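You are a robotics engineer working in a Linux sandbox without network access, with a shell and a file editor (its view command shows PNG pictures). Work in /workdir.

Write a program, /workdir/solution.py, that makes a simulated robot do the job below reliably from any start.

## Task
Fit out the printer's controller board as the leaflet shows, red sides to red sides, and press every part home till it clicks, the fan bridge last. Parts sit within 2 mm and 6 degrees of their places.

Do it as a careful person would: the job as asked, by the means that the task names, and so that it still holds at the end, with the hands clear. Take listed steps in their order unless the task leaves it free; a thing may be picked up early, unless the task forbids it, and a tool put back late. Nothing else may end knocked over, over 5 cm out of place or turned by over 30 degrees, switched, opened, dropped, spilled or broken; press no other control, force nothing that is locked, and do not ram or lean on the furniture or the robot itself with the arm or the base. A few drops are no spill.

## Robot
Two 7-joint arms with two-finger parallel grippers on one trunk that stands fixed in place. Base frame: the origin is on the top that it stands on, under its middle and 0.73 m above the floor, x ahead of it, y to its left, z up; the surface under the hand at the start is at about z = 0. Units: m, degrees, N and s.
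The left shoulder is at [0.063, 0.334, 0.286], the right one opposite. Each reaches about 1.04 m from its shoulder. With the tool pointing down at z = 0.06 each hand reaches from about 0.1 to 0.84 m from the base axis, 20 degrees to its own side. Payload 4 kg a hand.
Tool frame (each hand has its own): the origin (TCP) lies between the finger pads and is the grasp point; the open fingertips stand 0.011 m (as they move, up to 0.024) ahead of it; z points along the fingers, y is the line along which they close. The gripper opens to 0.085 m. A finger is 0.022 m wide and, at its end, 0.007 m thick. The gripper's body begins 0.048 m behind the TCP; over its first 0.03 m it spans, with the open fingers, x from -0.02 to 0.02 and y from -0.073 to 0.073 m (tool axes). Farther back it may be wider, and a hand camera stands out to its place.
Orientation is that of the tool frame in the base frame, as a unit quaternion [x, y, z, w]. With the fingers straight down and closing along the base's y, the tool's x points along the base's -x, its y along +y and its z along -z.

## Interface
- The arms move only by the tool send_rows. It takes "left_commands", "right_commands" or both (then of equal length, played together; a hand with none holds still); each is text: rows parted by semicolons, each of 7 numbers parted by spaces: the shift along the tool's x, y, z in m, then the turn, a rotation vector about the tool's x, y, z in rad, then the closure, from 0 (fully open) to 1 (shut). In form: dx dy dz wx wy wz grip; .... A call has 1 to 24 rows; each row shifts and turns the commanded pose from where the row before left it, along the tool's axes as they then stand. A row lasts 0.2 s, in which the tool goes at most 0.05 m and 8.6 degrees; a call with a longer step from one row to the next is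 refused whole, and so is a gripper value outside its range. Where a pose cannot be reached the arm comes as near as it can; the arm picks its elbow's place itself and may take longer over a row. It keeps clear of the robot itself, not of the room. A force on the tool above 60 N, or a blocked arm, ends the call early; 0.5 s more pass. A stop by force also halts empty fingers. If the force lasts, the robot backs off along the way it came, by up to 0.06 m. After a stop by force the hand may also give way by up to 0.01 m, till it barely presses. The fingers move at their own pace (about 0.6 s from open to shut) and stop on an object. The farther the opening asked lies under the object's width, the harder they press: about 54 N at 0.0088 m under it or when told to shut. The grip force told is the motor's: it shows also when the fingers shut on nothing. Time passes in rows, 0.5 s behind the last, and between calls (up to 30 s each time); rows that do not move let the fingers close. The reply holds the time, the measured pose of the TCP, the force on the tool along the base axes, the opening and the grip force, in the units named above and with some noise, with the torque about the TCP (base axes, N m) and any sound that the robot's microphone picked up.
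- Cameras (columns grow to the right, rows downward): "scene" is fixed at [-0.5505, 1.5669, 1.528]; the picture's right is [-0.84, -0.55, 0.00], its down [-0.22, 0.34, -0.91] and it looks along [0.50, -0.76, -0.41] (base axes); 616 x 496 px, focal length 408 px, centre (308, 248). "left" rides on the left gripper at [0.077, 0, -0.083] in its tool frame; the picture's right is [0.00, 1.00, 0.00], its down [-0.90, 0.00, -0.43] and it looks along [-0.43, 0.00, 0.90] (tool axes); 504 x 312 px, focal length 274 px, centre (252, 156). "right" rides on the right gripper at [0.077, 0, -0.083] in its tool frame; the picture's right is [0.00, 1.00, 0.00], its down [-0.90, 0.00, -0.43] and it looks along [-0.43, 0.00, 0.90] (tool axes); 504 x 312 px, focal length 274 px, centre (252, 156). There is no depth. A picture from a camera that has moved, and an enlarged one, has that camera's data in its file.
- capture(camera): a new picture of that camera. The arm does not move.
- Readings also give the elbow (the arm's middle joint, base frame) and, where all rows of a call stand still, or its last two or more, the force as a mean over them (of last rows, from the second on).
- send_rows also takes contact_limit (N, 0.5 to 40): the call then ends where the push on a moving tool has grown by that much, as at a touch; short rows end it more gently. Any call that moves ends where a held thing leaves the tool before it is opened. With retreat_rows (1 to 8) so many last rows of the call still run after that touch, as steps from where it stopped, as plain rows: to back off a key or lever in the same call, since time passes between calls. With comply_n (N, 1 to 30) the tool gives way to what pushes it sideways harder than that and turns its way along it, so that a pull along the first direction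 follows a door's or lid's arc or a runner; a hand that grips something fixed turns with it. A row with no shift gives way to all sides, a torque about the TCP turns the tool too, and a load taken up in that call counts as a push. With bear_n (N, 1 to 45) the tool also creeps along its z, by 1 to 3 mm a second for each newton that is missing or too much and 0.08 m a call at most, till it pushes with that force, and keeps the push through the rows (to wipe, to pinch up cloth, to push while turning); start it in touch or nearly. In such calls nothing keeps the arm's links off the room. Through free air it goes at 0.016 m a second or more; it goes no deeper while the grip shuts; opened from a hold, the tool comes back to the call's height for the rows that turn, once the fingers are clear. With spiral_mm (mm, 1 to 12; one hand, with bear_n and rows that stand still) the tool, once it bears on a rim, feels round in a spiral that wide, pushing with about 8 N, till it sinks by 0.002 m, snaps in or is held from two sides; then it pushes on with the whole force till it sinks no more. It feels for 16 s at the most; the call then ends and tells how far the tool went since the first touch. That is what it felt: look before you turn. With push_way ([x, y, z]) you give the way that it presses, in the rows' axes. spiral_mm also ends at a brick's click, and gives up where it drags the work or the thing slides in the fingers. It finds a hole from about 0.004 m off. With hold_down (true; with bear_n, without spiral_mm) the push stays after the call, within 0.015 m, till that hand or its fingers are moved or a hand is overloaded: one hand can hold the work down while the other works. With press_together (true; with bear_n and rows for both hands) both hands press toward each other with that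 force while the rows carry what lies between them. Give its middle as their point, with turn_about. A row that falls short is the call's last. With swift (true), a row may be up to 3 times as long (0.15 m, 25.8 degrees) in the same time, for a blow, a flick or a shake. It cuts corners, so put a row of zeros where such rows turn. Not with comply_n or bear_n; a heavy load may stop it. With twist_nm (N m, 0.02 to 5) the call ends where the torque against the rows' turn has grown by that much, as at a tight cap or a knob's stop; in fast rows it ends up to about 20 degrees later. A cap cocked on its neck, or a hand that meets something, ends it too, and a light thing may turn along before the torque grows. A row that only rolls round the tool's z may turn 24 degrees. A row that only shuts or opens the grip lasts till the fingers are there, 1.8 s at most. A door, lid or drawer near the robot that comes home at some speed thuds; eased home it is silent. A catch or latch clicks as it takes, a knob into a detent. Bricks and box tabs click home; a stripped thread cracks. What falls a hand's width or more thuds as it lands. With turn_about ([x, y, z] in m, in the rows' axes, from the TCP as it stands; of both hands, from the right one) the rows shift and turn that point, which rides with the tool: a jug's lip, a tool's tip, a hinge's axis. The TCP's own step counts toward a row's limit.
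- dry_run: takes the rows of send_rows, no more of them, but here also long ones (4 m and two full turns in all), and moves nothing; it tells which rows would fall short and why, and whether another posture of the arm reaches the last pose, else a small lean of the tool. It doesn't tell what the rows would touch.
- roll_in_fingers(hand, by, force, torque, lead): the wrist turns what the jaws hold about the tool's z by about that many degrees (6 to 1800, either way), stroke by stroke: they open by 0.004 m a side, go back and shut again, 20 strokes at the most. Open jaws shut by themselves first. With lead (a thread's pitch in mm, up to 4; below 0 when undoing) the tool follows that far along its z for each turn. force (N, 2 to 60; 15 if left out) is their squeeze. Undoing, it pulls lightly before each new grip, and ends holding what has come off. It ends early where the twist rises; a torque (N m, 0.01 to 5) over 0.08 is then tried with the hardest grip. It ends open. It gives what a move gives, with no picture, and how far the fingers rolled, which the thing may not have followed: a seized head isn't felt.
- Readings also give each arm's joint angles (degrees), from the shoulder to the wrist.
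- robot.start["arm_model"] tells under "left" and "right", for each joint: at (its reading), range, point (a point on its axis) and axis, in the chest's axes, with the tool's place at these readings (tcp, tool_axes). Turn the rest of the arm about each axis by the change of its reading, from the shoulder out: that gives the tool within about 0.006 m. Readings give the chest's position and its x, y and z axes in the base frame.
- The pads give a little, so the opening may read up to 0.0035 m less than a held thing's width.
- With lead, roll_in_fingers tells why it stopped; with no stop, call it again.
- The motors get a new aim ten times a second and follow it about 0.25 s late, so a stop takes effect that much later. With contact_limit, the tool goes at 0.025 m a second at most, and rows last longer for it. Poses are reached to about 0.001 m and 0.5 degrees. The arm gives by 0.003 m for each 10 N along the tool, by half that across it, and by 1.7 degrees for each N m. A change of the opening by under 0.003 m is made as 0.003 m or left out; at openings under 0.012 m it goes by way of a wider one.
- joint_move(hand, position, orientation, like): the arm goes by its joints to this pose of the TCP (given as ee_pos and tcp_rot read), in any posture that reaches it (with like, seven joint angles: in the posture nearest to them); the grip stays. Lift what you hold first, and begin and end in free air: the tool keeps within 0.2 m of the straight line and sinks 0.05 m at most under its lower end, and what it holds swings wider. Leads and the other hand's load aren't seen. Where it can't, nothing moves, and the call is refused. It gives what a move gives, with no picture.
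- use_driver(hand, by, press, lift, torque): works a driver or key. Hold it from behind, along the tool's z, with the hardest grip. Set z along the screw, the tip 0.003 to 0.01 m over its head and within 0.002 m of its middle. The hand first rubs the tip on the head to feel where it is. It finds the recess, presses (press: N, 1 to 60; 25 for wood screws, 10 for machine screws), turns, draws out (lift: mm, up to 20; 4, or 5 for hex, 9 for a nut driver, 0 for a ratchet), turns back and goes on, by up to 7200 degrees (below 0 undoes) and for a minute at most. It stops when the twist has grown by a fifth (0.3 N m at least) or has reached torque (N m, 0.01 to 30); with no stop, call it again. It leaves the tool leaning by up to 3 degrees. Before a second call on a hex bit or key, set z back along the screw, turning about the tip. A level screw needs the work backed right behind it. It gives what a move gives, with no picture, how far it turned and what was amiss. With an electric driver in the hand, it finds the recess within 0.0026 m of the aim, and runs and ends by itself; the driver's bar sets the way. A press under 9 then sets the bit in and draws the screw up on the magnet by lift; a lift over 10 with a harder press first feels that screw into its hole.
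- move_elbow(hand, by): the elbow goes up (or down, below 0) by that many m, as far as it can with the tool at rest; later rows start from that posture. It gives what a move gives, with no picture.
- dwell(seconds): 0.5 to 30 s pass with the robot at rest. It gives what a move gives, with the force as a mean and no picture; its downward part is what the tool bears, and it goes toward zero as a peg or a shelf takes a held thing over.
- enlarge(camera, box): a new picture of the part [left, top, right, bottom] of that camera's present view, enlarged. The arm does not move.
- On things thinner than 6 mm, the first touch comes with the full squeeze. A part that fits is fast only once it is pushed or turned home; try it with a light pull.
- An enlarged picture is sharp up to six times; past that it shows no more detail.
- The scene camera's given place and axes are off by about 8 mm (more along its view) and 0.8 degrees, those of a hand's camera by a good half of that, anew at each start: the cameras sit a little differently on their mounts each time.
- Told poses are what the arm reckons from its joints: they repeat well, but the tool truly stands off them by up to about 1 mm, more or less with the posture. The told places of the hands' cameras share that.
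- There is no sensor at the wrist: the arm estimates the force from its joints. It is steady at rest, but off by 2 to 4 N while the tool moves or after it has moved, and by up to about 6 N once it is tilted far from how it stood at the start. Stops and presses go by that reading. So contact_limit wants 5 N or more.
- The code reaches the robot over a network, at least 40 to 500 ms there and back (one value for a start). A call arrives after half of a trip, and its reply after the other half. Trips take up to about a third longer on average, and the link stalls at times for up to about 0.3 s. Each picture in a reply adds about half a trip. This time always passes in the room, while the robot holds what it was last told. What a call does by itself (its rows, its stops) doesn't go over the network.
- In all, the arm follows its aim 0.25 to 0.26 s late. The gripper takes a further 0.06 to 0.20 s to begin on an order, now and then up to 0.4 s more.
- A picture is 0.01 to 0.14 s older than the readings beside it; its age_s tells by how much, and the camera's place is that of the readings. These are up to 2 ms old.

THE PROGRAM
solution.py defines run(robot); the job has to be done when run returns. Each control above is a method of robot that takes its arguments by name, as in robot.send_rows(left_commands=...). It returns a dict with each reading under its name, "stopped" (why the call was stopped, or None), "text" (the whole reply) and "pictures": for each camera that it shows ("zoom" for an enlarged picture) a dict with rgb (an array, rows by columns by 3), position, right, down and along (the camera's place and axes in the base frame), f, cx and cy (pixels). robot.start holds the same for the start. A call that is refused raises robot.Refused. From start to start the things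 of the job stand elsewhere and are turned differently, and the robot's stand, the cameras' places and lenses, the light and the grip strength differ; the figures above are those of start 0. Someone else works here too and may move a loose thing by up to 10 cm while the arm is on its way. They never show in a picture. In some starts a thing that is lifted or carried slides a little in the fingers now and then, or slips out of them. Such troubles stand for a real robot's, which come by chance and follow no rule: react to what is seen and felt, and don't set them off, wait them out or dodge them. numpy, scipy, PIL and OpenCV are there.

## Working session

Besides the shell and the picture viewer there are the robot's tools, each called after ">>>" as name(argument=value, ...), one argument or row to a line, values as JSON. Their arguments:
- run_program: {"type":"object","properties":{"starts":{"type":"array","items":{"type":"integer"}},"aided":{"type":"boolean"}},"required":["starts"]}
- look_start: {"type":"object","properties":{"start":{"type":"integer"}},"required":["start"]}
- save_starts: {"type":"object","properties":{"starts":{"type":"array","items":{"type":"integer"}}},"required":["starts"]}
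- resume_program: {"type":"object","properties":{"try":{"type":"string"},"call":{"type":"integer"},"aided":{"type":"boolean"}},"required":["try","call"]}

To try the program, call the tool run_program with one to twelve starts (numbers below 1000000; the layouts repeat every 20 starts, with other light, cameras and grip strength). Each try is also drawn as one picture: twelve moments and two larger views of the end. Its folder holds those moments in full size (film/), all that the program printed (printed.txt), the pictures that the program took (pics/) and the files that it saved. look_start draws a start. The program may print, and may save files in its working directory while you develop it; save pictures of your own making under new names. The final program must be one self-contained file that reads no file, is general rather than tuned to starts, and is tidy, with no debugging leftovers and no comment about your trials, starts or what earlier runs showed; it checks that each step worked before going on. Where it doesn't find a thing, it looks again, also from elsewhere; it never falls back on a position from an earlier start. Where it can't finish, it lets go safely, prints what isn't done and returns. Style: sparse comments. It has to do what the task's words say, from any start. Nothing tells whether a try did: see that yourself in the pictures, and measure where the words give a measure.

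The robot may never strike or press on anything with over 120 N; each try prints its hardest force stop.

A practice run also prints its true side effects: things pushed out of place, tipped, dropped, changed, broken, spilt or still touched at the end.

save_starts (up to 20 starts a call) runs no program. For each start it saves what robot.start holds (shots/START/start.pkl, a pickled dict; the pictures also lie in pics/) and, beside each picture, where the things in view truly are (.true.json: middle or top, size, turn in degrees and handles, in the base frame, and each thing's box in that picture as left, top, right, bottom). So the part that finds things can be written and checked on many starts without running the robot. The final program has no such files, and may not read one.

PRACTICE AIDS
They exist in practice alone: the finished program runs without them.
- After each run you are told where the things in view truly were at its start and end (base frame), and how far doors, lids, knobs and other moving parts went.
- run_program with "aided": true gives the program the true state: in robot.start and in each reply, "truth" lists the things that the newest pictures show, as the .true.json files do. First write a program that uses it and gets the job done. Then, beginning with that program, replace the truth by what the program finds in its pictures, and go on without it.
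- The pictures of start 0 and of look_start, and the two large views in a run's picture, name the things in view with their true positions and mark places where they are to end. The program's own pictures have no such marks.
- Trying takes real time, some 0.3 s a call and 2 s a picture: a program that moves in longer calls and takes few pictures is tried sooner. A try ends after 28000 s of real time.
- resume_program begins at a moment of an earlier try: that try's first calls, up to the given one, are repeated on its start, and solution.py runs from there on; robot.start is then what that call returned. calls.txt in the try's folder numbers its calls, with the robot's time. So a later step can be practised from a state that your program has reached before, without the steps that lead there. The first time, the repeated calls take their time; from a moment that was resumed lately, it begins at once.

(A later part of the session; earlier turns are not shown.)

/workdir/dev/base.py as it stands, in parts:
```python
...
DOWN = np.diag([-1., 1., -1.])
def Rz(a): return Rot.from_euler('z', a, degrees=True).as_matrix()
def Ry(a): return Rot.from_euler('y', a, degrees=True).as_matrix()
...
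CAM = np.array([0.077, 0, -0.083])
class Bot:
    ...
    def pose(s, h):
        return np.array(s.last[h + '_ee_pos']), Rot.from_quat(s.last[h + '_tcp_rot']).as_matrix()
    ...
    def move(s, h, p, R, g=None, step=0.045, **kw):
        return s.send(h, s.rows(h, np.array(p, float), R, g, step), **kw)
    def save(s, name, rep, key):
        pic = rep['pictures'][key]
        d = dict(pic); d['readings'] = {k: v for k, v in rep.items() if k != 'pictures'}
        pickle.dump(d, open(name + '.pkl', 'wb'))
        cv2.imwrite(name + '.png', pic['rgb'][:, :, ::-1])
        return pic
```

View /workdir/runs/003_start0/film.png

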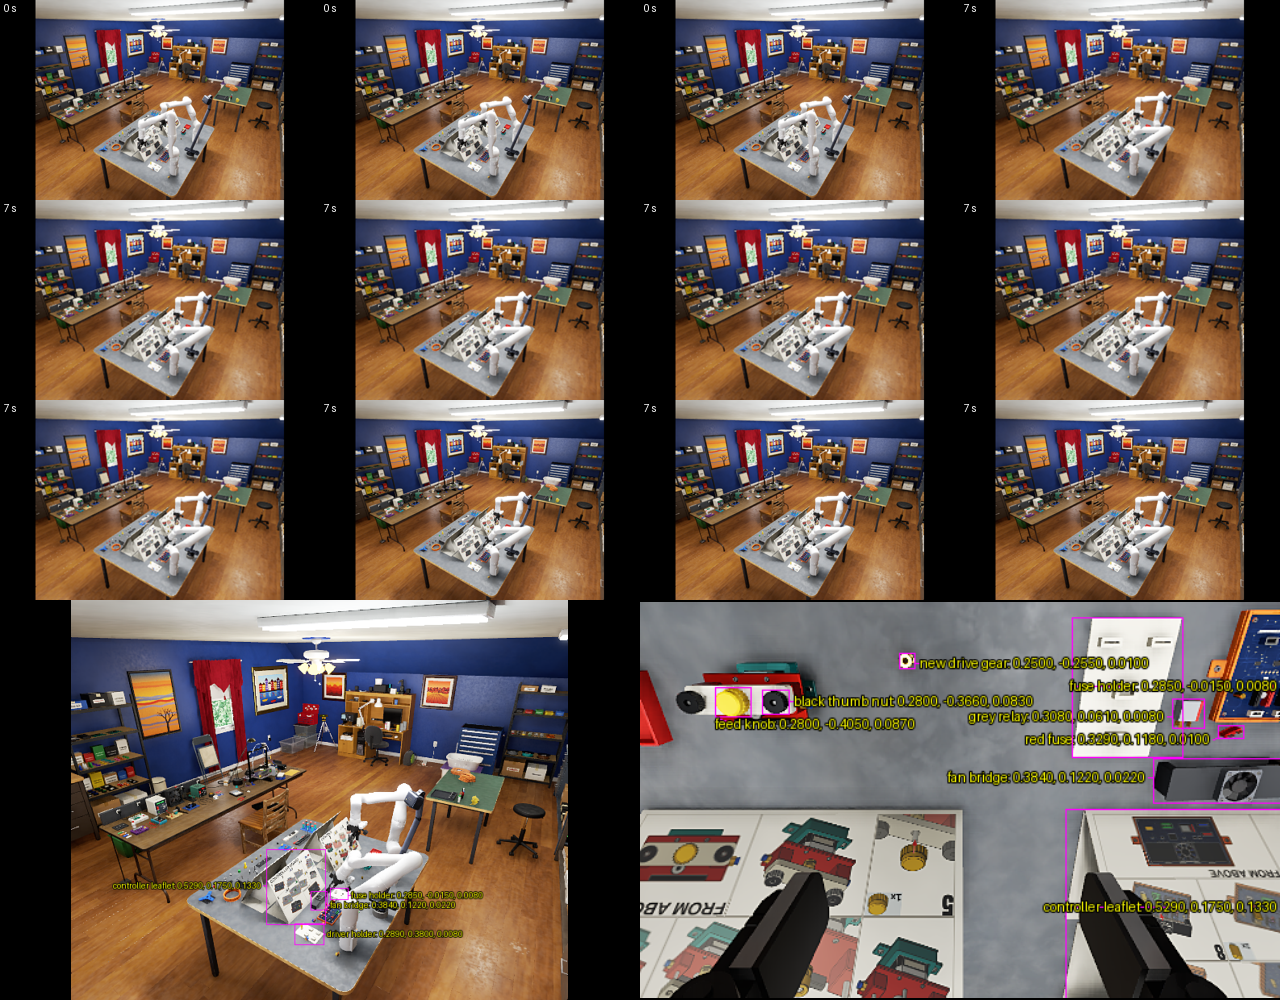

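```bash
cd /workdir; python3 -c "
import cv2,numpy as np
a=[cv2.imread('runs/003_start0/'+n+'.png') for n in ('top','topz','leaf')]
print([x.shape for x in a],cv2.imread('runs/003_start0/topz2.png').shape)
a=[cv2.resize(x[::-1,::-1],None,fx=1.5,fy=1.5,interpolation=cv2.INTER_CUBIC) for x in a]
cv2.imwrite('pics/v.png',np.vstack(a))"
```

```text
[(312, 504, 3), (312, 504, 3), (312, 504, 3)] (312, 504, 3)
```

View /workdir/pics/v.png

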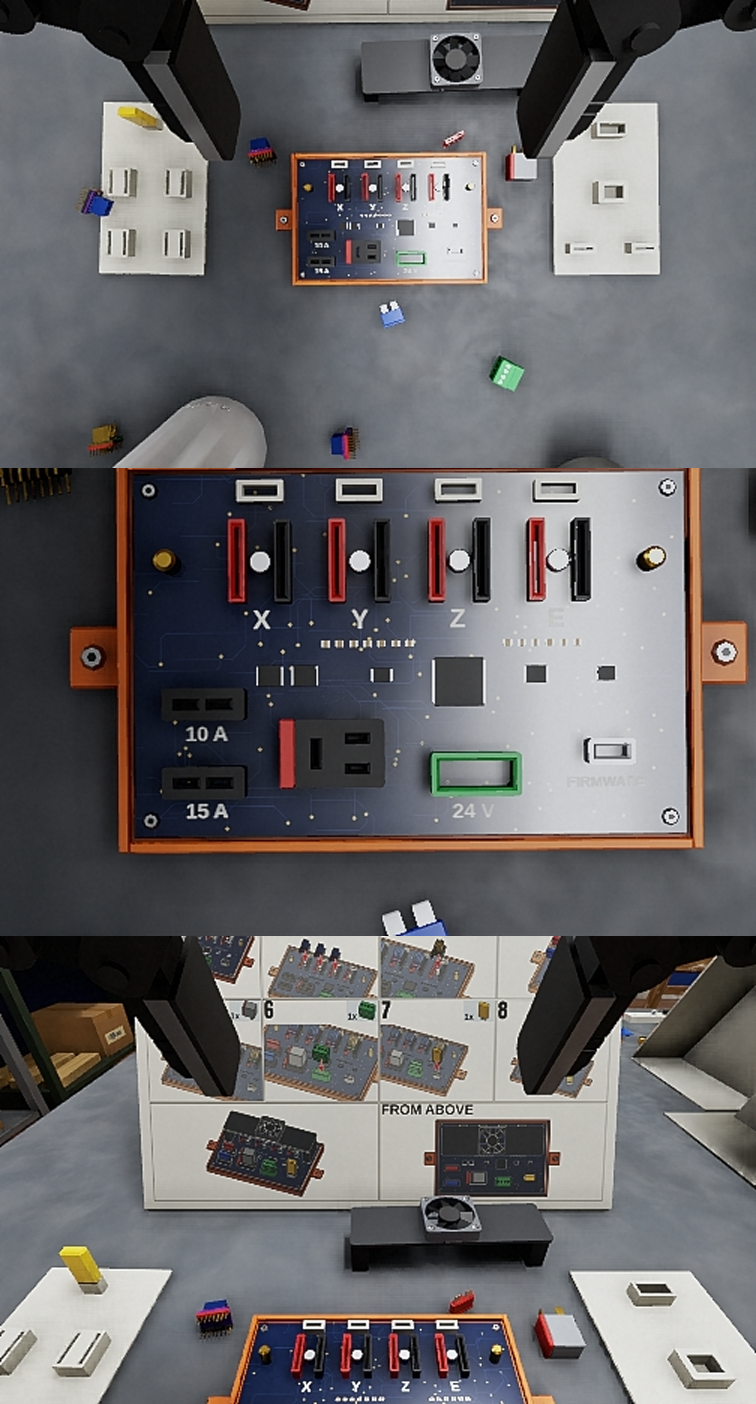

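```bash
cd /workdir && cat >> dev/base.py <<'EOF'
    def proj(s, pic, P):
        d = np.array(P) - pic['position']
        return np.array([pic['cx'] + pic['f'] * (d @ pic['right']) / (d @ pic['along']), pic['cy'] + pic['f'] * (d @ pic['down']) / (d @ pic['along'])])
    def zoom(s, h, pic, P, k, name):
        u, v = s.proj(pic, P); w, hh = 252 / k, 156 / k
        u = min(max(u, w), 504 - w); v = min(max(v, hh), 312 - hh)
        return s.save(name, s.r.enlarge(camera=h, box=[float(u - w), float(v - hh), float(u + w), float(v + hh)]), 'zoom')
EOF
cat dev/base.py > solution.py; cat >> solution.py <<'EOF'

def run(robot):
    b = Bot(robot)
    b.move('left', [0.30, 0.55, 0.35], DOWN)
    r = b.move('right', [0.33, 0.175, 0.29], DOWN @ Ry(-55))
    print(r['text'])
    robot.dwell(seconds=0.5)
    pic = b.save('leaf', robot.capture(camera='right'), 'right')
    for i, z in enumerate((0.215, 0.15, 0.07)):
        for j, y in enumerate((0.325, 0.225, 0.125, 0.025)):
            b.zoom('right', pic, [0.433 + z * 0.362, y, z], 3, f'leaf_{i}{j}')
EOF
```

```text
(no output)
```

>>> run_program(
  starts=[0],
)

```text
start 0: the program ran to its end; ended at 7 s after 16 calls; force stops 0; side effects: none; picture: runs/004_start0/film.png
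truly, at the start (base frame, m): blue motor driver middle [0.276, 0.426, 0.012], turned -137.0 degrees; blue motor driver middle [0.319, 0.285, 0.007], turned -169.0 degrees; red fuse middle [0.329, 0.118, 0.01], turned 119.0 degrees; grey relay middle [0.308, 0.061, 0.008], turned -91.0 degrees; memory stick middle [0.344, 0.379, 0.028], turned -92.0 degrees; fan bridge middle [0.384, 0.122, 0.022], turned -88.0 degrees; controller leaflet middle [0.529, 0.175, 0.133], turned -90.0 degrees; driver holder middle [0.289, 0.38, 0.008], turned -92.0 degrees; fuse holder middle [0.285, -0.015, 0.008], turned -90.0 degrees
truly, at the end (base frame, m): blue motor driver middle [0.276, 0.426, 0.012], turned -137.0 degrees; blue motor driver middle [0.319, 0.285, 0.007], turned -169.0 degrees; memory stick middle [0.344, 0.379, 0.028], turned -92.0 degrees; fan bridge middle [0.384, 0.122, 0.022], turned -88.0 degrees; controller leaflet middle [0.529, 0.175, 0.133], turned -90.0 degrees; fuse holder middle [0.285, -0.015, 0.008], turned -90.0 degrees; driver holder middle [0.289, 0.38, 0.008], turned -92.0 degrees
time_s: 3.9
left_ee_pos: [0.3004, 0.5494, 0.3502]
left_tcp_rot: [0.001, 1.0, 0.001, 0.001]
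left_wrist_force: [0.9, -1.0, -0.2]
left_wrist_torque: [0.09, 0.05, 0.14]
left_opening: 0.0851
left_gripper_force: 0.1
left_joint angles: [31.3, 1.4, 77.1, 98.2, -1.4, 81.4, -133.9]
left_elbow: [0.079, 0.3299, 0.7061]
right_ee_pos: [0.3308, 0.1747, 0.2912]
right_tcp_rot: [0.001, 0.887, 0.0, 0.461]
right_wrist_force: [-0.3, 2.6, -2.4]
right_wrist_torque: [-0.34, -0.45, -0.28]
right_opening: 0.0851
right_gripper_force: 0.1
right_joint angles: [97.4, 34.6, 15.3, 87.5, 52.5, 65.1, 68.7]
right_elbow: [0.0349, -0.091, 0.631]
right joints allow a turn about the tool's z of: [150.0, -110.0]
chest position: [0.0002, -0.0002, 0.2859]
chest axes: [[1.0, 0.0, 0.0], [0.0, 1.0, 0.0], [0.0, 0.0, 1.0]]
```

```bash
cd /workdir; python3 -c "
import cv2,numpy as np
a=np.vstack([np.hstack([cv2.imread(f'runs/004_start0/leaf_{i}{j}.png')[::-1,::-1] for j in range(4)]) for i in range(3)])
cv2.imwrite('pics/v.png',a)"
```

```text
(no output)
```

View /workdir/pics/v.png

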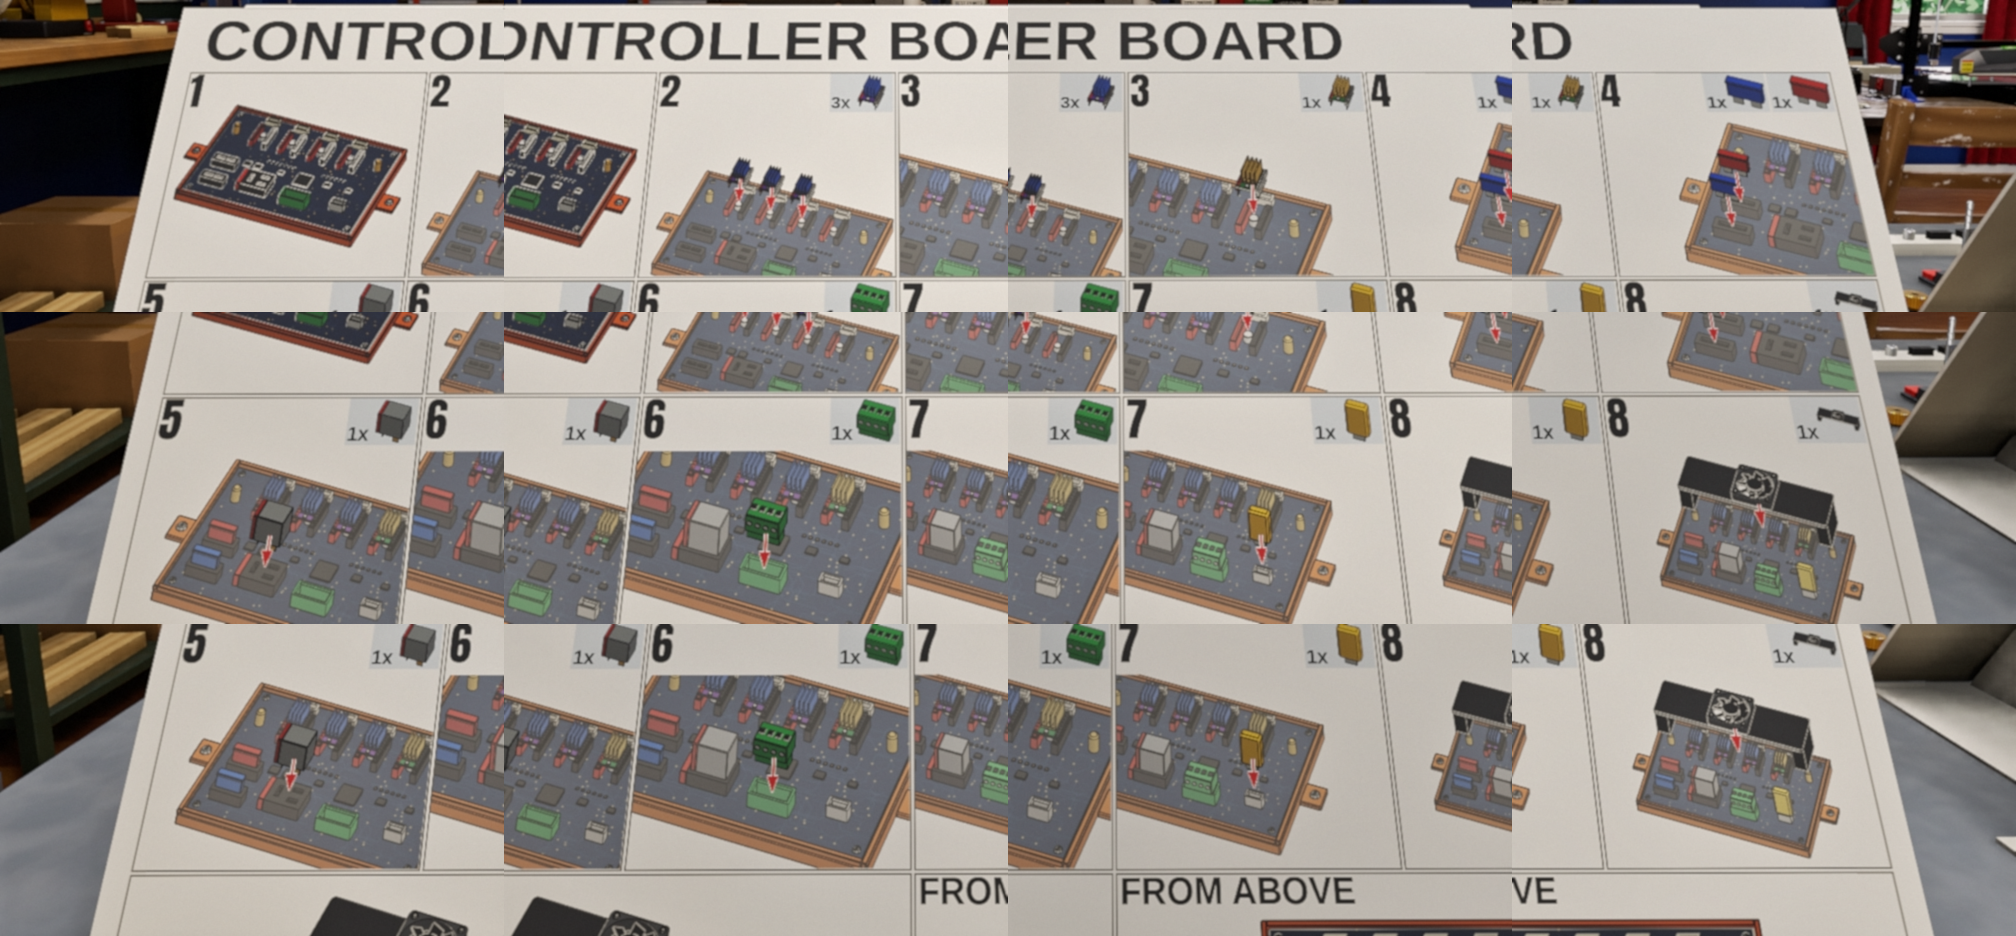

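```bash
cd /workdir; cat > dev/k0.py <<'EOF'
import pickle, numpy as np
from scipy.spatial.transform import Rotation as Rot
np.set_printoptions(precision=4, suppress=True, linewidth=150)
def zero(m):
    P=np.array(m['point']);A=np.array(m['axis']);A/=np.linalg.norm(A,axis=1)[:,None];q=np.radians(m['at'])
    t=np.array(m['tcp']);T=np.array(m['tool_axes']).T
    for i in range(7):
        R=Rot.from_rotvec(-q[i]*A[i]).as_matrix()
        P[i+1:]=(P[i+1:]-P[i])@R.T+P[i];A[i+1:]=A[i+1:]@R.T;t=R@(t-P[i])+P[i];T=R@T
    return P,A,t,T
for s in (0,1,7):
    d=pickle.load(open(f'shots/{s}/start.pkl','rb'))
    for h in ('left','right'):
        P,A,t,T=zero(d['arm_model'][h])
        print(s,h,d['chest position']);print(np.hstack([P,A]));print(t,T.ravel())
for s in range(20):
    d=pickle.load(open(f'shots/{s}/start.pkl','rb'))
    print(s,d['chest position'],d['chest axes'][0],d['arm_model']['left']['point'][0],d['arm_model']['right']['point'][0], d['pictures']['left']['position']-np.array(d['left_ee_pos']))
EOF
python3 dev/k0.py; python3 -c "
import cv2,numpy as np
a=np.vstack([np.hstack([cv2.imread(f'shots/{s}/pics/000_scene.png') for s in r]) for r in ((3,5,8),(10,13,14))])
cv2.imwrite('pics/v.png',a)"
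```

```text
0 left [0.0002, -0.0002, 0.2859]
[[ 0.06    0.33   -0.1283  0.      0.     -1.    ]
 [ 0.06    0.3354  0.     -0.0001  1.      0.    ]
 [ 0.06    0.3418  0.2104  0.0001 -0.      1.    ]
 [ 0.06    0.3354  0.4208 -0.0001  1.      0.    ]
 [ 0.06    0.3289  0.6293  0.     -0.      1.    ]
 [ 0.06    0.3288  0.7352 -0.0001  1.      0.0001]
 [ 0.06    0.3286  0.9026  0.0001 -0.      1.    ]]
[0.06   0.3286 1.0447] [-1.      0.      0.0001 -0.     -1.     -0.      0.0001 -0.      1.    ]
0 right [0.0002, -0.0002, 0.2859]
[[ 0.06   -0.33   -0.1283  0.      0.      1.    ]
 [ 0.06   -0.3354  0.      0.0001  1.      0.    ]
 [ 0.0599 -0.3418  0.2104  0.0001 -0.     -1.    ]
 [ 0.06   -0.3353  0.4208  0.      1.     -0.0001]
 [ 0.06   -0.329   0.6292  0.0001 -0.0001 -1.    ]
 [ 0.0599 -0.3288  0.7352 -0.      1.     -0.    ]
 [ 0.06   -0.3287  0.9027  0.0001  0.     -1.    ]]
[ 0.0599 -0.3287  1.0447] [-1.     -0.0001 -0.0001  0.0001 -1.     -0.     -0.0001 -0.      1.    ]
1 left [0.0002, -0.0, 0.2859]
[[ 0.06    0.33   -0.1283  0.      0.     -1.    ]
 [ 0.06    0.3354  0.     -0.0001  1.      0.    ]
 [ 0.0599  0.3418  0.2104  0.     -0.      1.    ]
 [ 0.06    0.3354  0.4208 -0.0002  1.     -0.    ]
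 [ 0.06    0.3291  0.6292 -0.0001 -0.      1.    ]
 [ 0.0599  0.3289  0.7352 -0.0001  1.      0.0001]
 [ 0.0599  0.3287  0.9027  0.     -0.0001  1.    ]]
[0.06   0.3286 1.0447] [-1.      0.0001  0.     -0.0001 -1.     -0.0001  0.     -0.0001  1.    ]
1 right [0.0002, -0.0, 0.2859]
[[ 0.06   -0.33   -0.1283  0.      0.      1.    ]
 [ 0.06   -0.3354 -0.     -0.0001  1.      0.    ]
 [ 0.06   -0.3418  0.2105 -0.0001  0.     -1.    ]
 [ 0.06   -0.3354  0.4208 -0.0001  1.     -0.    ]
 [ 0.06   -0.3291  0.6293 -0.0001  0.0001 -1.    ]
 [ 0.06   -0.3289  0.7352 -0.      1.      0.0001]
 [ 0.0601 -0.3287  0.9026 -0.0002  0.     -1.    ]]
[ 0.0601 -0.3288  1.0447] [-1.      0.      0.0002 -0.     -1.     -0.      0.0002 -0.      1.    ]
7 left [-0.0, 0.0001, 0.2858]
[[ 0.06    0.33   -0.1283  0.      0.     -1.    ]
 [ 0.06    0.3354  0.     -0.      1.      0.    ]
 [ 0.06    0.3417  0.2104  0.0001 -0.0001  1.    ]
 [ 0.0601  0.3353  0.4208  0.0001  1.      0.0001]
 [ 0.0601  0.3289  0.6291  0.0002 -0.0001  1.    ]
 [ 0.0602  0.3288  0.7351  0.      1.      0.    ]
 [ 0.0602  0.3286  0.9025  0.0002 -0.0001  1.    ]]
[0.0602 0.3286 1.0446] [-1.     -0.      0.0002  0.     -1.     -0.0001  0.0002 -0.0001  1.    ]
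7 right [-0.0, 0.0001, 0.2858]
[[ 0.06   -0.33   -0.1283  0.      0.      1.    ]
 [ 0.06   -0.3354 -0.     -0.      1.      0.    ]
 [ 0.0601 -0.3417  0.2104 -0.     -0.     -1.    ]
 [ 0.06   -0.3353  0.4208 -0.0001  1.      0.0001]
 [ 0.06   -0.3289  0.6292 -0.      0.     -1.    ]
 [ 0.06   -0.3288  0.7352 -0.      1.      0.0001]
 [ 0.06   -0.3286  0.9027 -0.0001  0.0001 -1.    ]]
[ 0.0601 -0.3287  1.0447] [-1.      0.      0.0001 -0.     -1.     -0.0001  0.0001 -0.0001  1.    ]
0 [0.0002, -0.0002, 0.2859] [1.0, -0.0004, 0.0] [0.06, 0.33, -0.1283] [0.06, -0.33, -0.1283] [-0.0771 -0.0001  0.083 ]
1 [0.0002, -0.0, 0.2859] [1.0, -0.0004, 0.0] [0.06, 0.33, -0.1283] [0.06, -0.33, -0.1283] [-0.0771  0.0001  0.0825]
2 [0.0001, -0.0, 0.2859] [1.0, -0.0004, 0.0] [0.06, 0.33, -0.1283] [0.06, -0.33, -0.1283] [-0.0771 -0.0001  0.083 ]
3 [0.0, 0.0, 0.2857] [1.0, 0.0, 0.0] [0.06, 0.33, -0.1283] [0.06, -0.33, -0.1283] [-0.077  -0.0002  0.0828]
4 [0.0002, -0.0001, 0.2858] [1.0, -0.0004, 0.0] [0.06, 0.33, -0.1283] [0.06, -0.33, -0.1283] [-0.0769  0.0002  0.0829]
5 [0.0, 0.0, 0.2858] [1.0, -0.0004, 0.0] [0.06, 0.33, -0.1283] [0.06, -0.33, -0.1283] [-0.077  -0.0001  0.083 ]
6 [-0.0002, 0.0002, 0.2858] [1.0, -0.0004, 0.0] [0.06, 0.33, -0.1283] [0.06, -0.33, -0.1283] [-0.0771 -0.0001  0.0828]
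7 [-0.0, 0.0001, 0.2858] [1.0, -0.0004, 0.0] [0.06, 0.33, -0.1283] [0.06, -0.33, -0.1283] [-0.0769 -0.0002  0.0829]
8 [-0.0001, -0.0001, 0.2858] [1.0, -0.0004, 0.0] [0.06, 0.33, -0.1283] [0.06, -0.33, -0.1283] [-0.0768  0.0002  0.0831]
9 [-0.0001, 0.0002, 0.2859] [1.0, -0.0004, 0.0] [0.06, 0.33, -0.1283] [0.06, -0.33, -0.1283] [-0.0769  0.      0.0826]
10 [0.0001, -0.0002, 0.2859] [1.0, -0.0004, 0.0] [0.06, 0.33, -0.1283] [0.06, -0.33, -0.1283] [-0.0772 -0.0002  0.0828]
11 [-0.0001, 0.0001, 0.2857] [1.0, -0.0004, 0.0] [0.06, 0.33, -0.1283] [0.06, -0.33, -0.1283] [-0.0776  0.0001  0.0828]
12 [-0.0001, 0.0001, 0.2858] [1.0, -0.0004, 0.0] [0.06, 0.33, -0.1283] [0.06, -0.33, -0.1283] [-0.0771 -0.0001  0.083 ]
13 [-0.0, 0.0003, 0.2857] [1.0, -0.0004, 0.0] [0.06, 0.33, -0.1283] [0.06, -0.33, -0.1283] [-0.0767 -0.0001  0.0828]
14 [-0.0, -0.0001, 0.286] [1.0, -0.0004, 0.0] [0.06, 0.33, -0.1283] [0.06, -0.33, -0.1283] [-0.0768  0.      0.083 ]
15 [-0.0001, 0.0001, 0.2857] [1.0, -0.0004, 0.0] [0.06, 0.33, -0.1283] [0.06, -0.33, -0.1283] [-0.0768  0.      0.0834]
16 [0.0001, 0.0001, 0.286] [1.0, 0.0, 0.0] [0.06, 0.33, -0.1283] [0.06, -0.33, -0.1283] [-0.077   0.      0.0828]
17 [-0.0001, 0.0002, 0.2857] [1.0, -0.0004, 0.0] [0.06, 0.33, -0.1283] [0.06, -0.33, -0.1283] [-0.0771  0.      0.0828]
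18 [-0.0, -0.0001, 0.2858] [1.0, -0.0004, 0.0] [0.06, 0.33, -0.1283] [0.06, -0.33, -0.1283] [-0.0771  0.0001  0.0826]
19 [-0.0, 0.0, 0.2858] [1.0, -0.0004, 0.0] [0.06, 0.33, -0.1283] [0.06, -0.33, -0.1283] [-0.0767 -0.0002  0.0831]
```

View /workdir/pics/v.png

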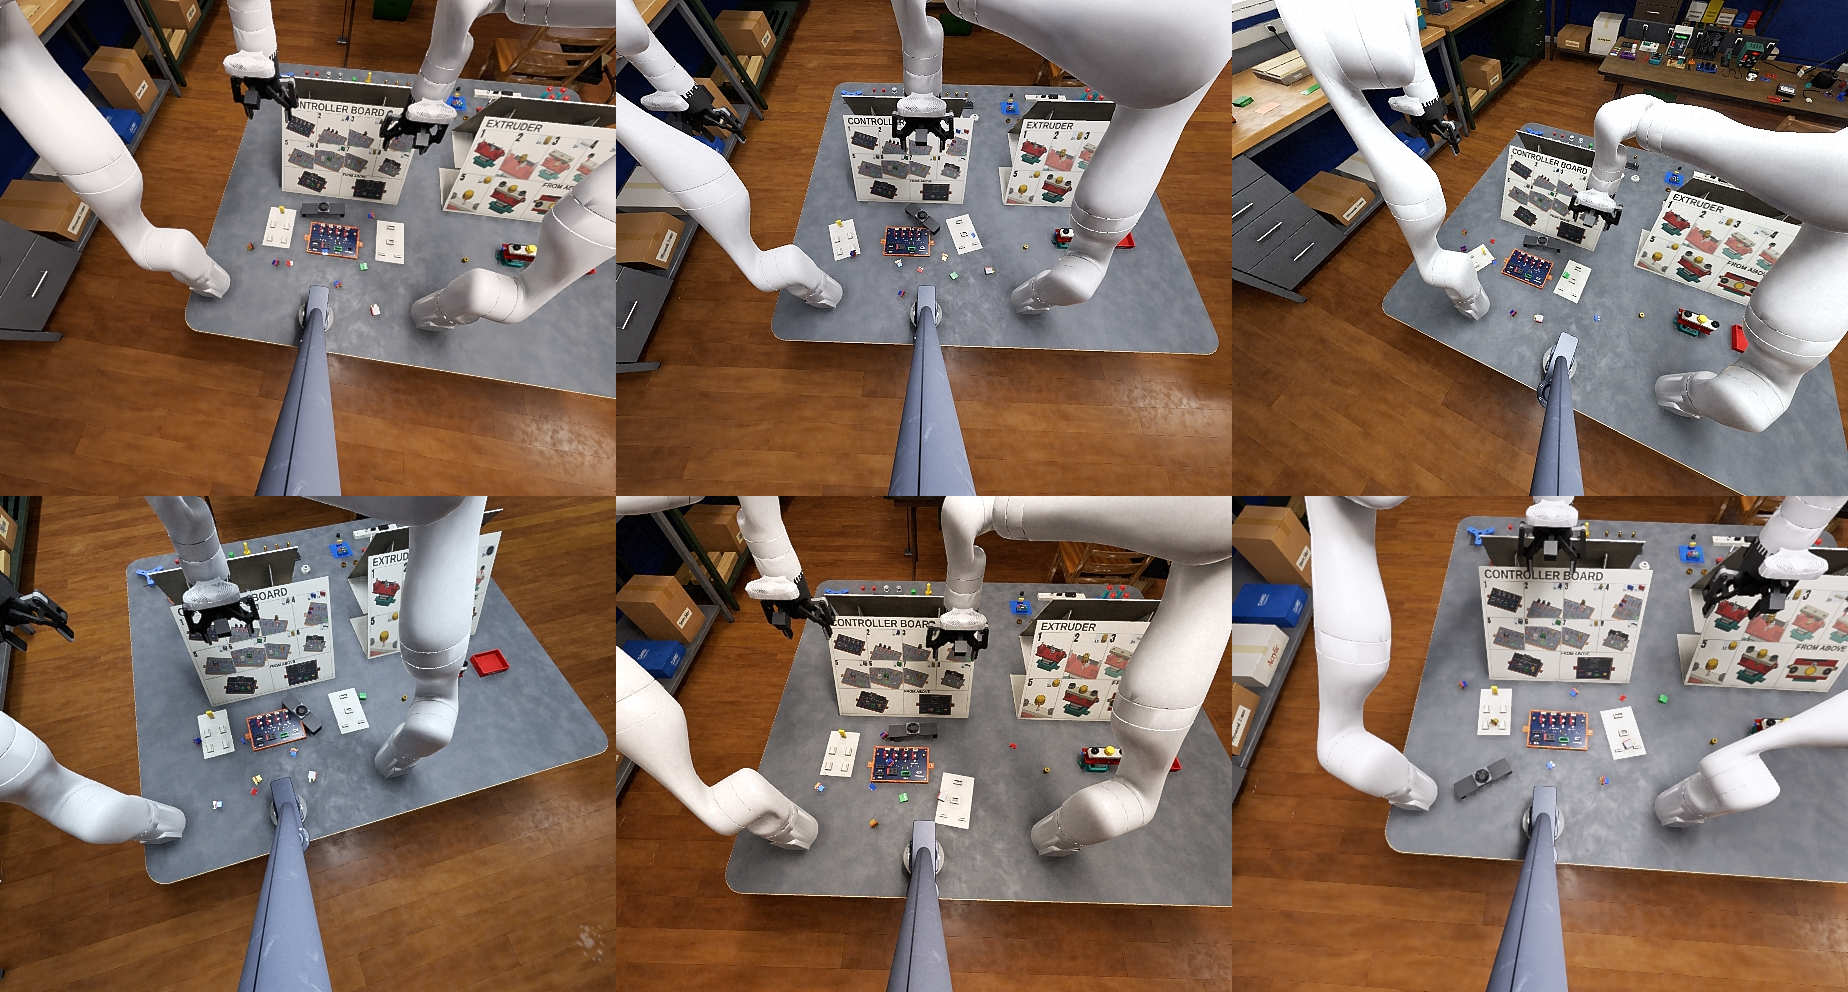

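```bash
cd /workdir; cat > dev/kin0.py <<'EOF'
SIGN = {'left': np.array([-1., 1, 1, 1, 1, 1, 1]), 'right': np.array([1., 1, -1, 1, -1, 1, -1])}
SIDE = {'left': 1., 'right': -1.}
LINK = np.array([[0, .0054, .1283], [0, .0064, .2104], [0, -.0064, .2104], [0, -.0064, .2084], [0, -.0002, .106], [0, -.0001, .1674], [0, 0, .1421]])
QMAX = np.radians([175, 126, 175, 145, 175, 117, 175]); QMIN = -QMAX; QMIN = QMIN.copy(); QMIN[3] = np.radians(2)
def rz(a):
    c, s = np.cos(a), np.sin(a); R = np.zeros(np.shape(a) + (3, 3))
    R[..., 0, 0] = c; R[..., 1, 1] = c; R[..., 0, 1] = -s; R[..., 1, 0] = s; R[..., 2, 2] = 1
    return R
def ry(a):
    c, s = np.cos(a), np.sin(a); R = np.zeros(np.shape(a) + (3, 3))
    R[..., 0, 0] = c; R[..., 2, 2] = c; R[..., 0, 2] = s; R[..., 2, 0] = -s; R[..., 1, 1] = 1
    return R
def fk(h, q):
    q = np.atleast_2d(q) * SIGN[h]
    p = np.tile([.06, .33 * SIDE[h], .1575], (len(q), 1)); R = np.eye(3); P = [p]
    for i in range(7):
        R = R @ (ry if i % 2 else rz)(q[:, i])
        p = p + R @ (LINK[i] * [1, SIDE[h], 1]); P.append(p)
    return np.stack(P, 1), R * [-1, -1, 1]
def wrap(a): return (a + np.pi) % (2 * np.pi) - np.pi
def ik(h, p, R, psis=np.radians(np.arange(-90, 91, 15))):
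    S = np.array([.06, .33 * SIDE[h], .2858]); d = p - .3095 * R[:, 2] - S; L = np.linalg.norm(d); a, b = .4208, .3144
    c4 = (L * L - a * a - b * b) / (2 * a * b)
    if not -0.83 < c4 < 0.99: return np.zeros((0, 7)), np.zeros(0)
    u = d / L; v = np.array([0, 0, 1.]) - u[2] * u; v /= np.linalg.norm(v); w = np.cross(u, v)
    x = (L * L + a * a - b * b) / (2 * L); r = np.sqrt(a * a - x * x)
    E = x * u + r * (np.cos(psis)[:, None] * v + np.sin(psis)[:, None] * w)
    out = []
    for s2 in (1, -1):
        q1 = np.arctan2(s2 * E[:, 1], s2 * E[:, 0]); q2 = s2 * np.arccos(E[:, 2] / a)
        R2 = rz(q1) @ ry(q2); f = np.einsum('nji,nj->ni', R2, d - E)
        q3 = np.arctan2(f[:, 1], f[:, 0]); q4 = np.full(len(E), np.arccos(c4))
        M = np.swapaxes(R2 @ rz(q3) @ ry(q4), 1, 2) @ (R * [-1, -1, 1])
        for s6 in (1, -1):
            q5 = np.arctan2(s6 * M[:, 1, 2], s6 * M[:, 0, 2]); q6 = s6 * np.arccos(np.clip(M[:, 2, 2], -1, 1)); q7 = np.arctan2(s6 * M[:, 2, 1], -s6 * M[:, 2, 0])
            out.append(np.stack([q1, q2, q3, q4, q5, q6, q7], 1) * SIGN[h])
    q = np.concatenate(out); ps = np.tile(psis, 4)
    ok = (np.minimum(q - QMIN, QMAX - q) > np.radians(3)).all(1)
    return q[ok], ps[ok]
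def look_pose(target, dist, az, tilt, roll=0.):
    # camera 'dist' from the target, leaning 'tilt' toward azimuth 'az'
    A = Rot.from_rotvec(np.radians(tilt) * np.array([-np.sin(np.radians(az)), np.cos(np.radians(az)), 0])).as_matrix()
    R = A @ Rz(roll) @ DOWN @ Ry(25.5)
    c = np.array(target) + dist * A[:, 2]
    return c - R @ CAM, R
def goto(b, h, p, R, log=True):
    q0 = np.radians(b.last[h + '_joint angles'])
    q, ps = ik(h, p, R)
    if not len(q): print('no ik', p); return False
    cost = np.abs(q - q0) @ [1, 1, .7, 1, .4, .4, .2] + 2 * np.abs(ps)
    for i in np.argsort(cost)[:3]:
        try:
            b.last = b.r.joint_move(hand=h, position=[float(x) for x in p], orientation=[float(x) for x in Rot.from_matrix(R).as_quat()], like=[float(x) for x in np.degrees(q[i])])
            if log: print('goto', np.degrees(q[i]).round(), b.last[h + '_joint angles'], b.last['time_s'], b.last['stopped'], (b.pose(h)[0] - p).round(4), (fk(h, np.radians(b.last[h + '_joint angles']))[0][0, -1] - b.pose(h)[0]).round(4))
            return True
        except b.r.Refused as e:
            print('refused', e)
    return False
EOF
cat dev/base.py dev/kin0.py > solution.py; cat >> solution.py <<'EOF'

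def run(robot):
    b = Bot(robot)
    b.move('right', [0.35, -0.3, 0.35], DOWN)
    h = 'left'
    B = [0.26, 0.185, 0.012]
    for i, (az, tilt, roll, dist) in enumerate([(0, 0, 0, .22), (180, 30, 0, .22), (-90, 35, 90, .22), (90, 35, -90, .22), (0, 20, 180, .22), (-135, 45, 45, .22), (0, 0, 90, .22)]):
        p, R = look_pose(B, dist, az, tilt, roll)
        if not goto(b, h, p, R): continue
        robot.dwell(seconds=1)
        pic = b.save(f'b{i}', robot.capture(camera=h), h)
        b.zoom(h, pic, B, 2, f'b{i}_z')
        for j, (dx, dy) in enumerate([(.025, .045), (.025, 0), (.025, -.045), (-.025, .045), (-.025, 0), (-.025, -.045)]):
            b.zoom(h, pic, np.array(B) + [dx, dy, 0], 5, f'b{i}_{j}')
    for name, P, k in (('drv', [.319, .285, .007], 6), ('relay', [.308, .061, .008], 6), ('fuse', [.177, .174, .002], 6), ('plug', [.125, .074, .007], 6), ('stick', [.344, .379, .028], 4)):
        for i, (az, tilt, roll) in enumerate([(0, 0, 0), (180, 50, 0), (-90, 50, 90), (90, 50, -90), (0, 45, 180)]):
            if i == 4 and P[0] > .25: continue
            p, R = look_pose(P, .19, az, tilt, roll)
            if not goto(b, h, p, R): continue
            robot.dwell(seconds=1)
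            pic = b.save(f'{name}{i}', robot.capture(camera=h), h)
            b.zoom(h, pic, P, k, f'{name}{i}_z')
            if name == 'relay':
                b.zoom(h, pic, [.329, .118, .01], 6, f'rfuse{i}_z')
                b.zoom(h, pic, [.384, .122, .02], 2, f'bridge{i}_z')
EOF
```

```text
(no output)
```

>>> run_program(
  starts=[0],
  aided=true,
)

```text
start 0: the program ran to its end; ended at 185 s after 117 calls; force stops 0; side effects: none; picture: runs/005_start0/film.png
truly, at the start (base frame, m): blue motor driver middle [0.276, 0.426, 0.012], turned -137.0 degrees; blue motor driver middle [0.319, 0.285, 0.007], turned -169.0 degrees; red fuse middle [0.329, 0.118, 0.01], turned 119.0 degrees; grey relay middle [0.308, 0.061, 0.008], turned -91.0 degrees; memory stick middle [0.344, 0.379, 0.028], turned -92.0 degrees; fan bridge middle [0.384, 0.122, 0.022], turned -88.0 degrees; controller leaflet middle [0.529, 0.175, 0.133], turned -90.0 degrees; driver holder middle [0.289, 0.38, 0.008], turned -92.0 degrees; fuse holder middle [0.285, -0.015, 0.008], turned -90.0 degrees
truly, at the end (base frame, m): blue motor driver middle [0.276, 0.426, 0.012], turned -137.0 degrees; blue motor driver middle [0.319, 0.285, 0.007], turned -169.0 degrees; blue motor driver middle [0.067, 0.215, 0.007], turned -86.0 degrees; red fuse middle [0.329, 0.118, 0.01], turned 119.0 degrees; grey relay middle [0.308, 0.061, 0.008], turned -91.0 degrees; memory stick middle [0.344, 0.379, 0.028], turned -92.0 degrees; fan bridge middle [0.384, 0.122, 0.022], turned -88.0 degrees; driver holder middle [0.289, 0.38, 0.008], turned -92.0 degrees; black thumb nut middle [0.28, -0.366, 0.083], turned -90.0 degrees; feed knob middle [0.28, -0.405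, 0.087], turned -90.0 degrees; controller leaflet middle [0.529, 0.175, 0.133], turned -90.0 degrees; extruder cover middle [0.28, -0.405, 0.072], turned -90.0 degrees; extruder leaflet middle [0.529, -0.405, 0.133], turned -90.0 degrees; new drive gear middle [0.25, -0.255, 0.01], turned -90.0 degrees
 44.  27.] [38.2, 29.4, -1.8, 126.1, 28.6, 44.6, 26.0] 59.7 None [ 0.0001  0.0002 -0.0001] [ 0.0001 -0.0002 -0.0001]
goto [-26.  26.  -0. 135. -39.  37. -30.] [-24.2, 25.9, 1.9, 135.0, -39.4, 37.2, -28.5] 65.7 None [-0.0001  0.     -0.0003] [ 0.0003 -0.0004 -0.    ]
goto [ 33.  42.   0.  95. -15.  65. 156.] [30.6, 41.9, -3.6, 95.2, -12.4, 64.9, 153.5] 77.6 None [-0.0002  0.0001 -0.    ] [ 0.0008  0.0001 -0.    ]
goto [ 74.  25.   0. 136.  66.  26.  44.] [74.9, 25.4, 1.9, 135.8, 64.4, 25.2, 46.0] 85.9 None [ 0.0003 -0.0003 -0.0006] [ 0.0003 -0.0005  0.0005]
goto [61. 43.  0. 93. 13. 66. 22.] [60.1, 42.9, -0.3, 93.1, 13.1, 66.3, 22.0] 91.4 None [0.     0.0001 0.0003] [ 0.0005 -0.0003 -0.0004]
goto [ 22.  25.  -0. 138. -73.  24. -43.] [21.8, 24.5, 0.3, 138.4, -72.3, 24.0, -42.4] 98.6 None [-0.0001  0.0003 -0.0003] [-0.0002  0.0003  0.0003]
goto [ 29.  29.   0. 129. -17.  46. 165.] [26.2, 29.3, -3.2, 128.3, -14.7, 46.1, 162.9] 111.9 None [ 0.0005  0.     -0.0003] [-0.0004 -0.0002  0.    ]
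no ik [0.13593811 0.174      0.08053424]
goto [ 70.  31.   0. 125.  11.  48.  11.] [69.2, 30.6, -0.9, 124.8, 11.4, 48.1, 10.7] 122.3 None [ 0.      0.0002 -0.0003] [ 0.0003 -0.0005 -0.0003]
no ik [0.177      0.21506189 0.08053424]
goto [ 32.  25.   0. 133. -16.  40. -18.] [31.8, 25.2, 0.9, 132.5, -16.2, 40.3, -17.1] 126.6 None [0.0002 0.0004 0.0001] [ 0.0004 -0.0006  0.    ]
goto [ 48.  30.   0. 124. -26.  47. 154.] [45.8, 29.9, -2.5, 124.2, -24.3, 46.3, 151.9] 137.7 None [ 0.0008  0.     -0.0003] [-0.0002 -0.0001  0.0002]
goto [112.  25.  -0. 137.  42.  35.  30.] [110.4, 25.4, -1.9, 136.5, 42.3, 36.0, 29.6] 146.5 None [0.0003 0.0001 0.0005] [-0.0002  0.0005 -0.0003]
goto [ 81.  36.   0. 109.   4.  59.   6.] [80.0, 36.5, -1.7, 108.5, 5.2, 59.4, 4.8] 151.4 None [-0.0001 -0.0002 -0.0002] [-0.0003  0.0002 -0.0001]
no ik [0.125      0.11506189 0.08553424]
goto [ 52.  26.   0. 127. -23.  41. -32.] [50.8, 26.4, -0.9, 127.4, -23.0, 40.8, -32.4] 155.9 None [-0.0002 -0.0003  0.0001] [-0.  0.  0.]
goto [  10.   38.   24.  103.  -10.   67. -161.] [10.7, 37.7, 25.9, 103.6, -10.7, 67.5, -159.8] 164.9 None [ 0.0001  0.0002 -0.0002] [ 0.0001 -0.0002 -0.0003]
no ik [0.30293811 0.379      0.10653424]
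goto [ 23.  24.   0. 130.  35.  42.  37.] [22.1, 24.0, -0.8, 129.9, 35.4, 42.0, 37.1] 177.3 None [ 0.0004 -0.     -0.    ] [-0.0002  0.0002 -0.0001]
goto [-38.  28.   0. 121. -26.  49. -32.] [-36.5, 27.7, 1.5, 121.2, -26.1, 49.8, -31.8] 183.4 None [-0.0003 -0.0002  0.0005] [0.0006 0.0003 0.0001]
```

```bash
cd /workdir; cat > dev/mos.py <<'EOF'
import sys,cv2,numpy as np,os
# mos.py cols scale rot files...
cols=int(sys.argv[1]);sc=float(sys.argv[2]);rot=int(sys.argv[3]);ims=[]
for f in sys.argv[4:]:
    im=cv2.imread(f)
    if im is None: continue
    if rot: im=im[::-1,::-1].copy()
    im=cv2.resize(im,None,fx=sc,fy=sc,interpolation=cv2.INTER_AREA if sc<1 else cv2.INTER_CUBIC)
    cv2.putText(im,os.path.basename(f)[:-4],(3,12),0,.45,(0,255,255),1)
    ims.append(im)
H=max(i.shape[0] for i in ims);W=max(i.shape[1] for i in ims)
rows=-(-len(ims)//cols);o=np.zeros((rows*H,cols*W,3),np.uint8)
for k,i in enumerate(ims): o[k//cols*H:k//cols*H+i.shape[0],k%cols*W:k%cols*W+i.shape[1]]=i
cv2.imwrite('/workdir/pics/v.png',o)
EOF
cd runs/005_start0; python3 ../../dev/mos.py 4 1 0 drv?_z.png relay?_z.png fuse?_z.png plug?_z.png stick?_z.png
```

```text
(no output)
```

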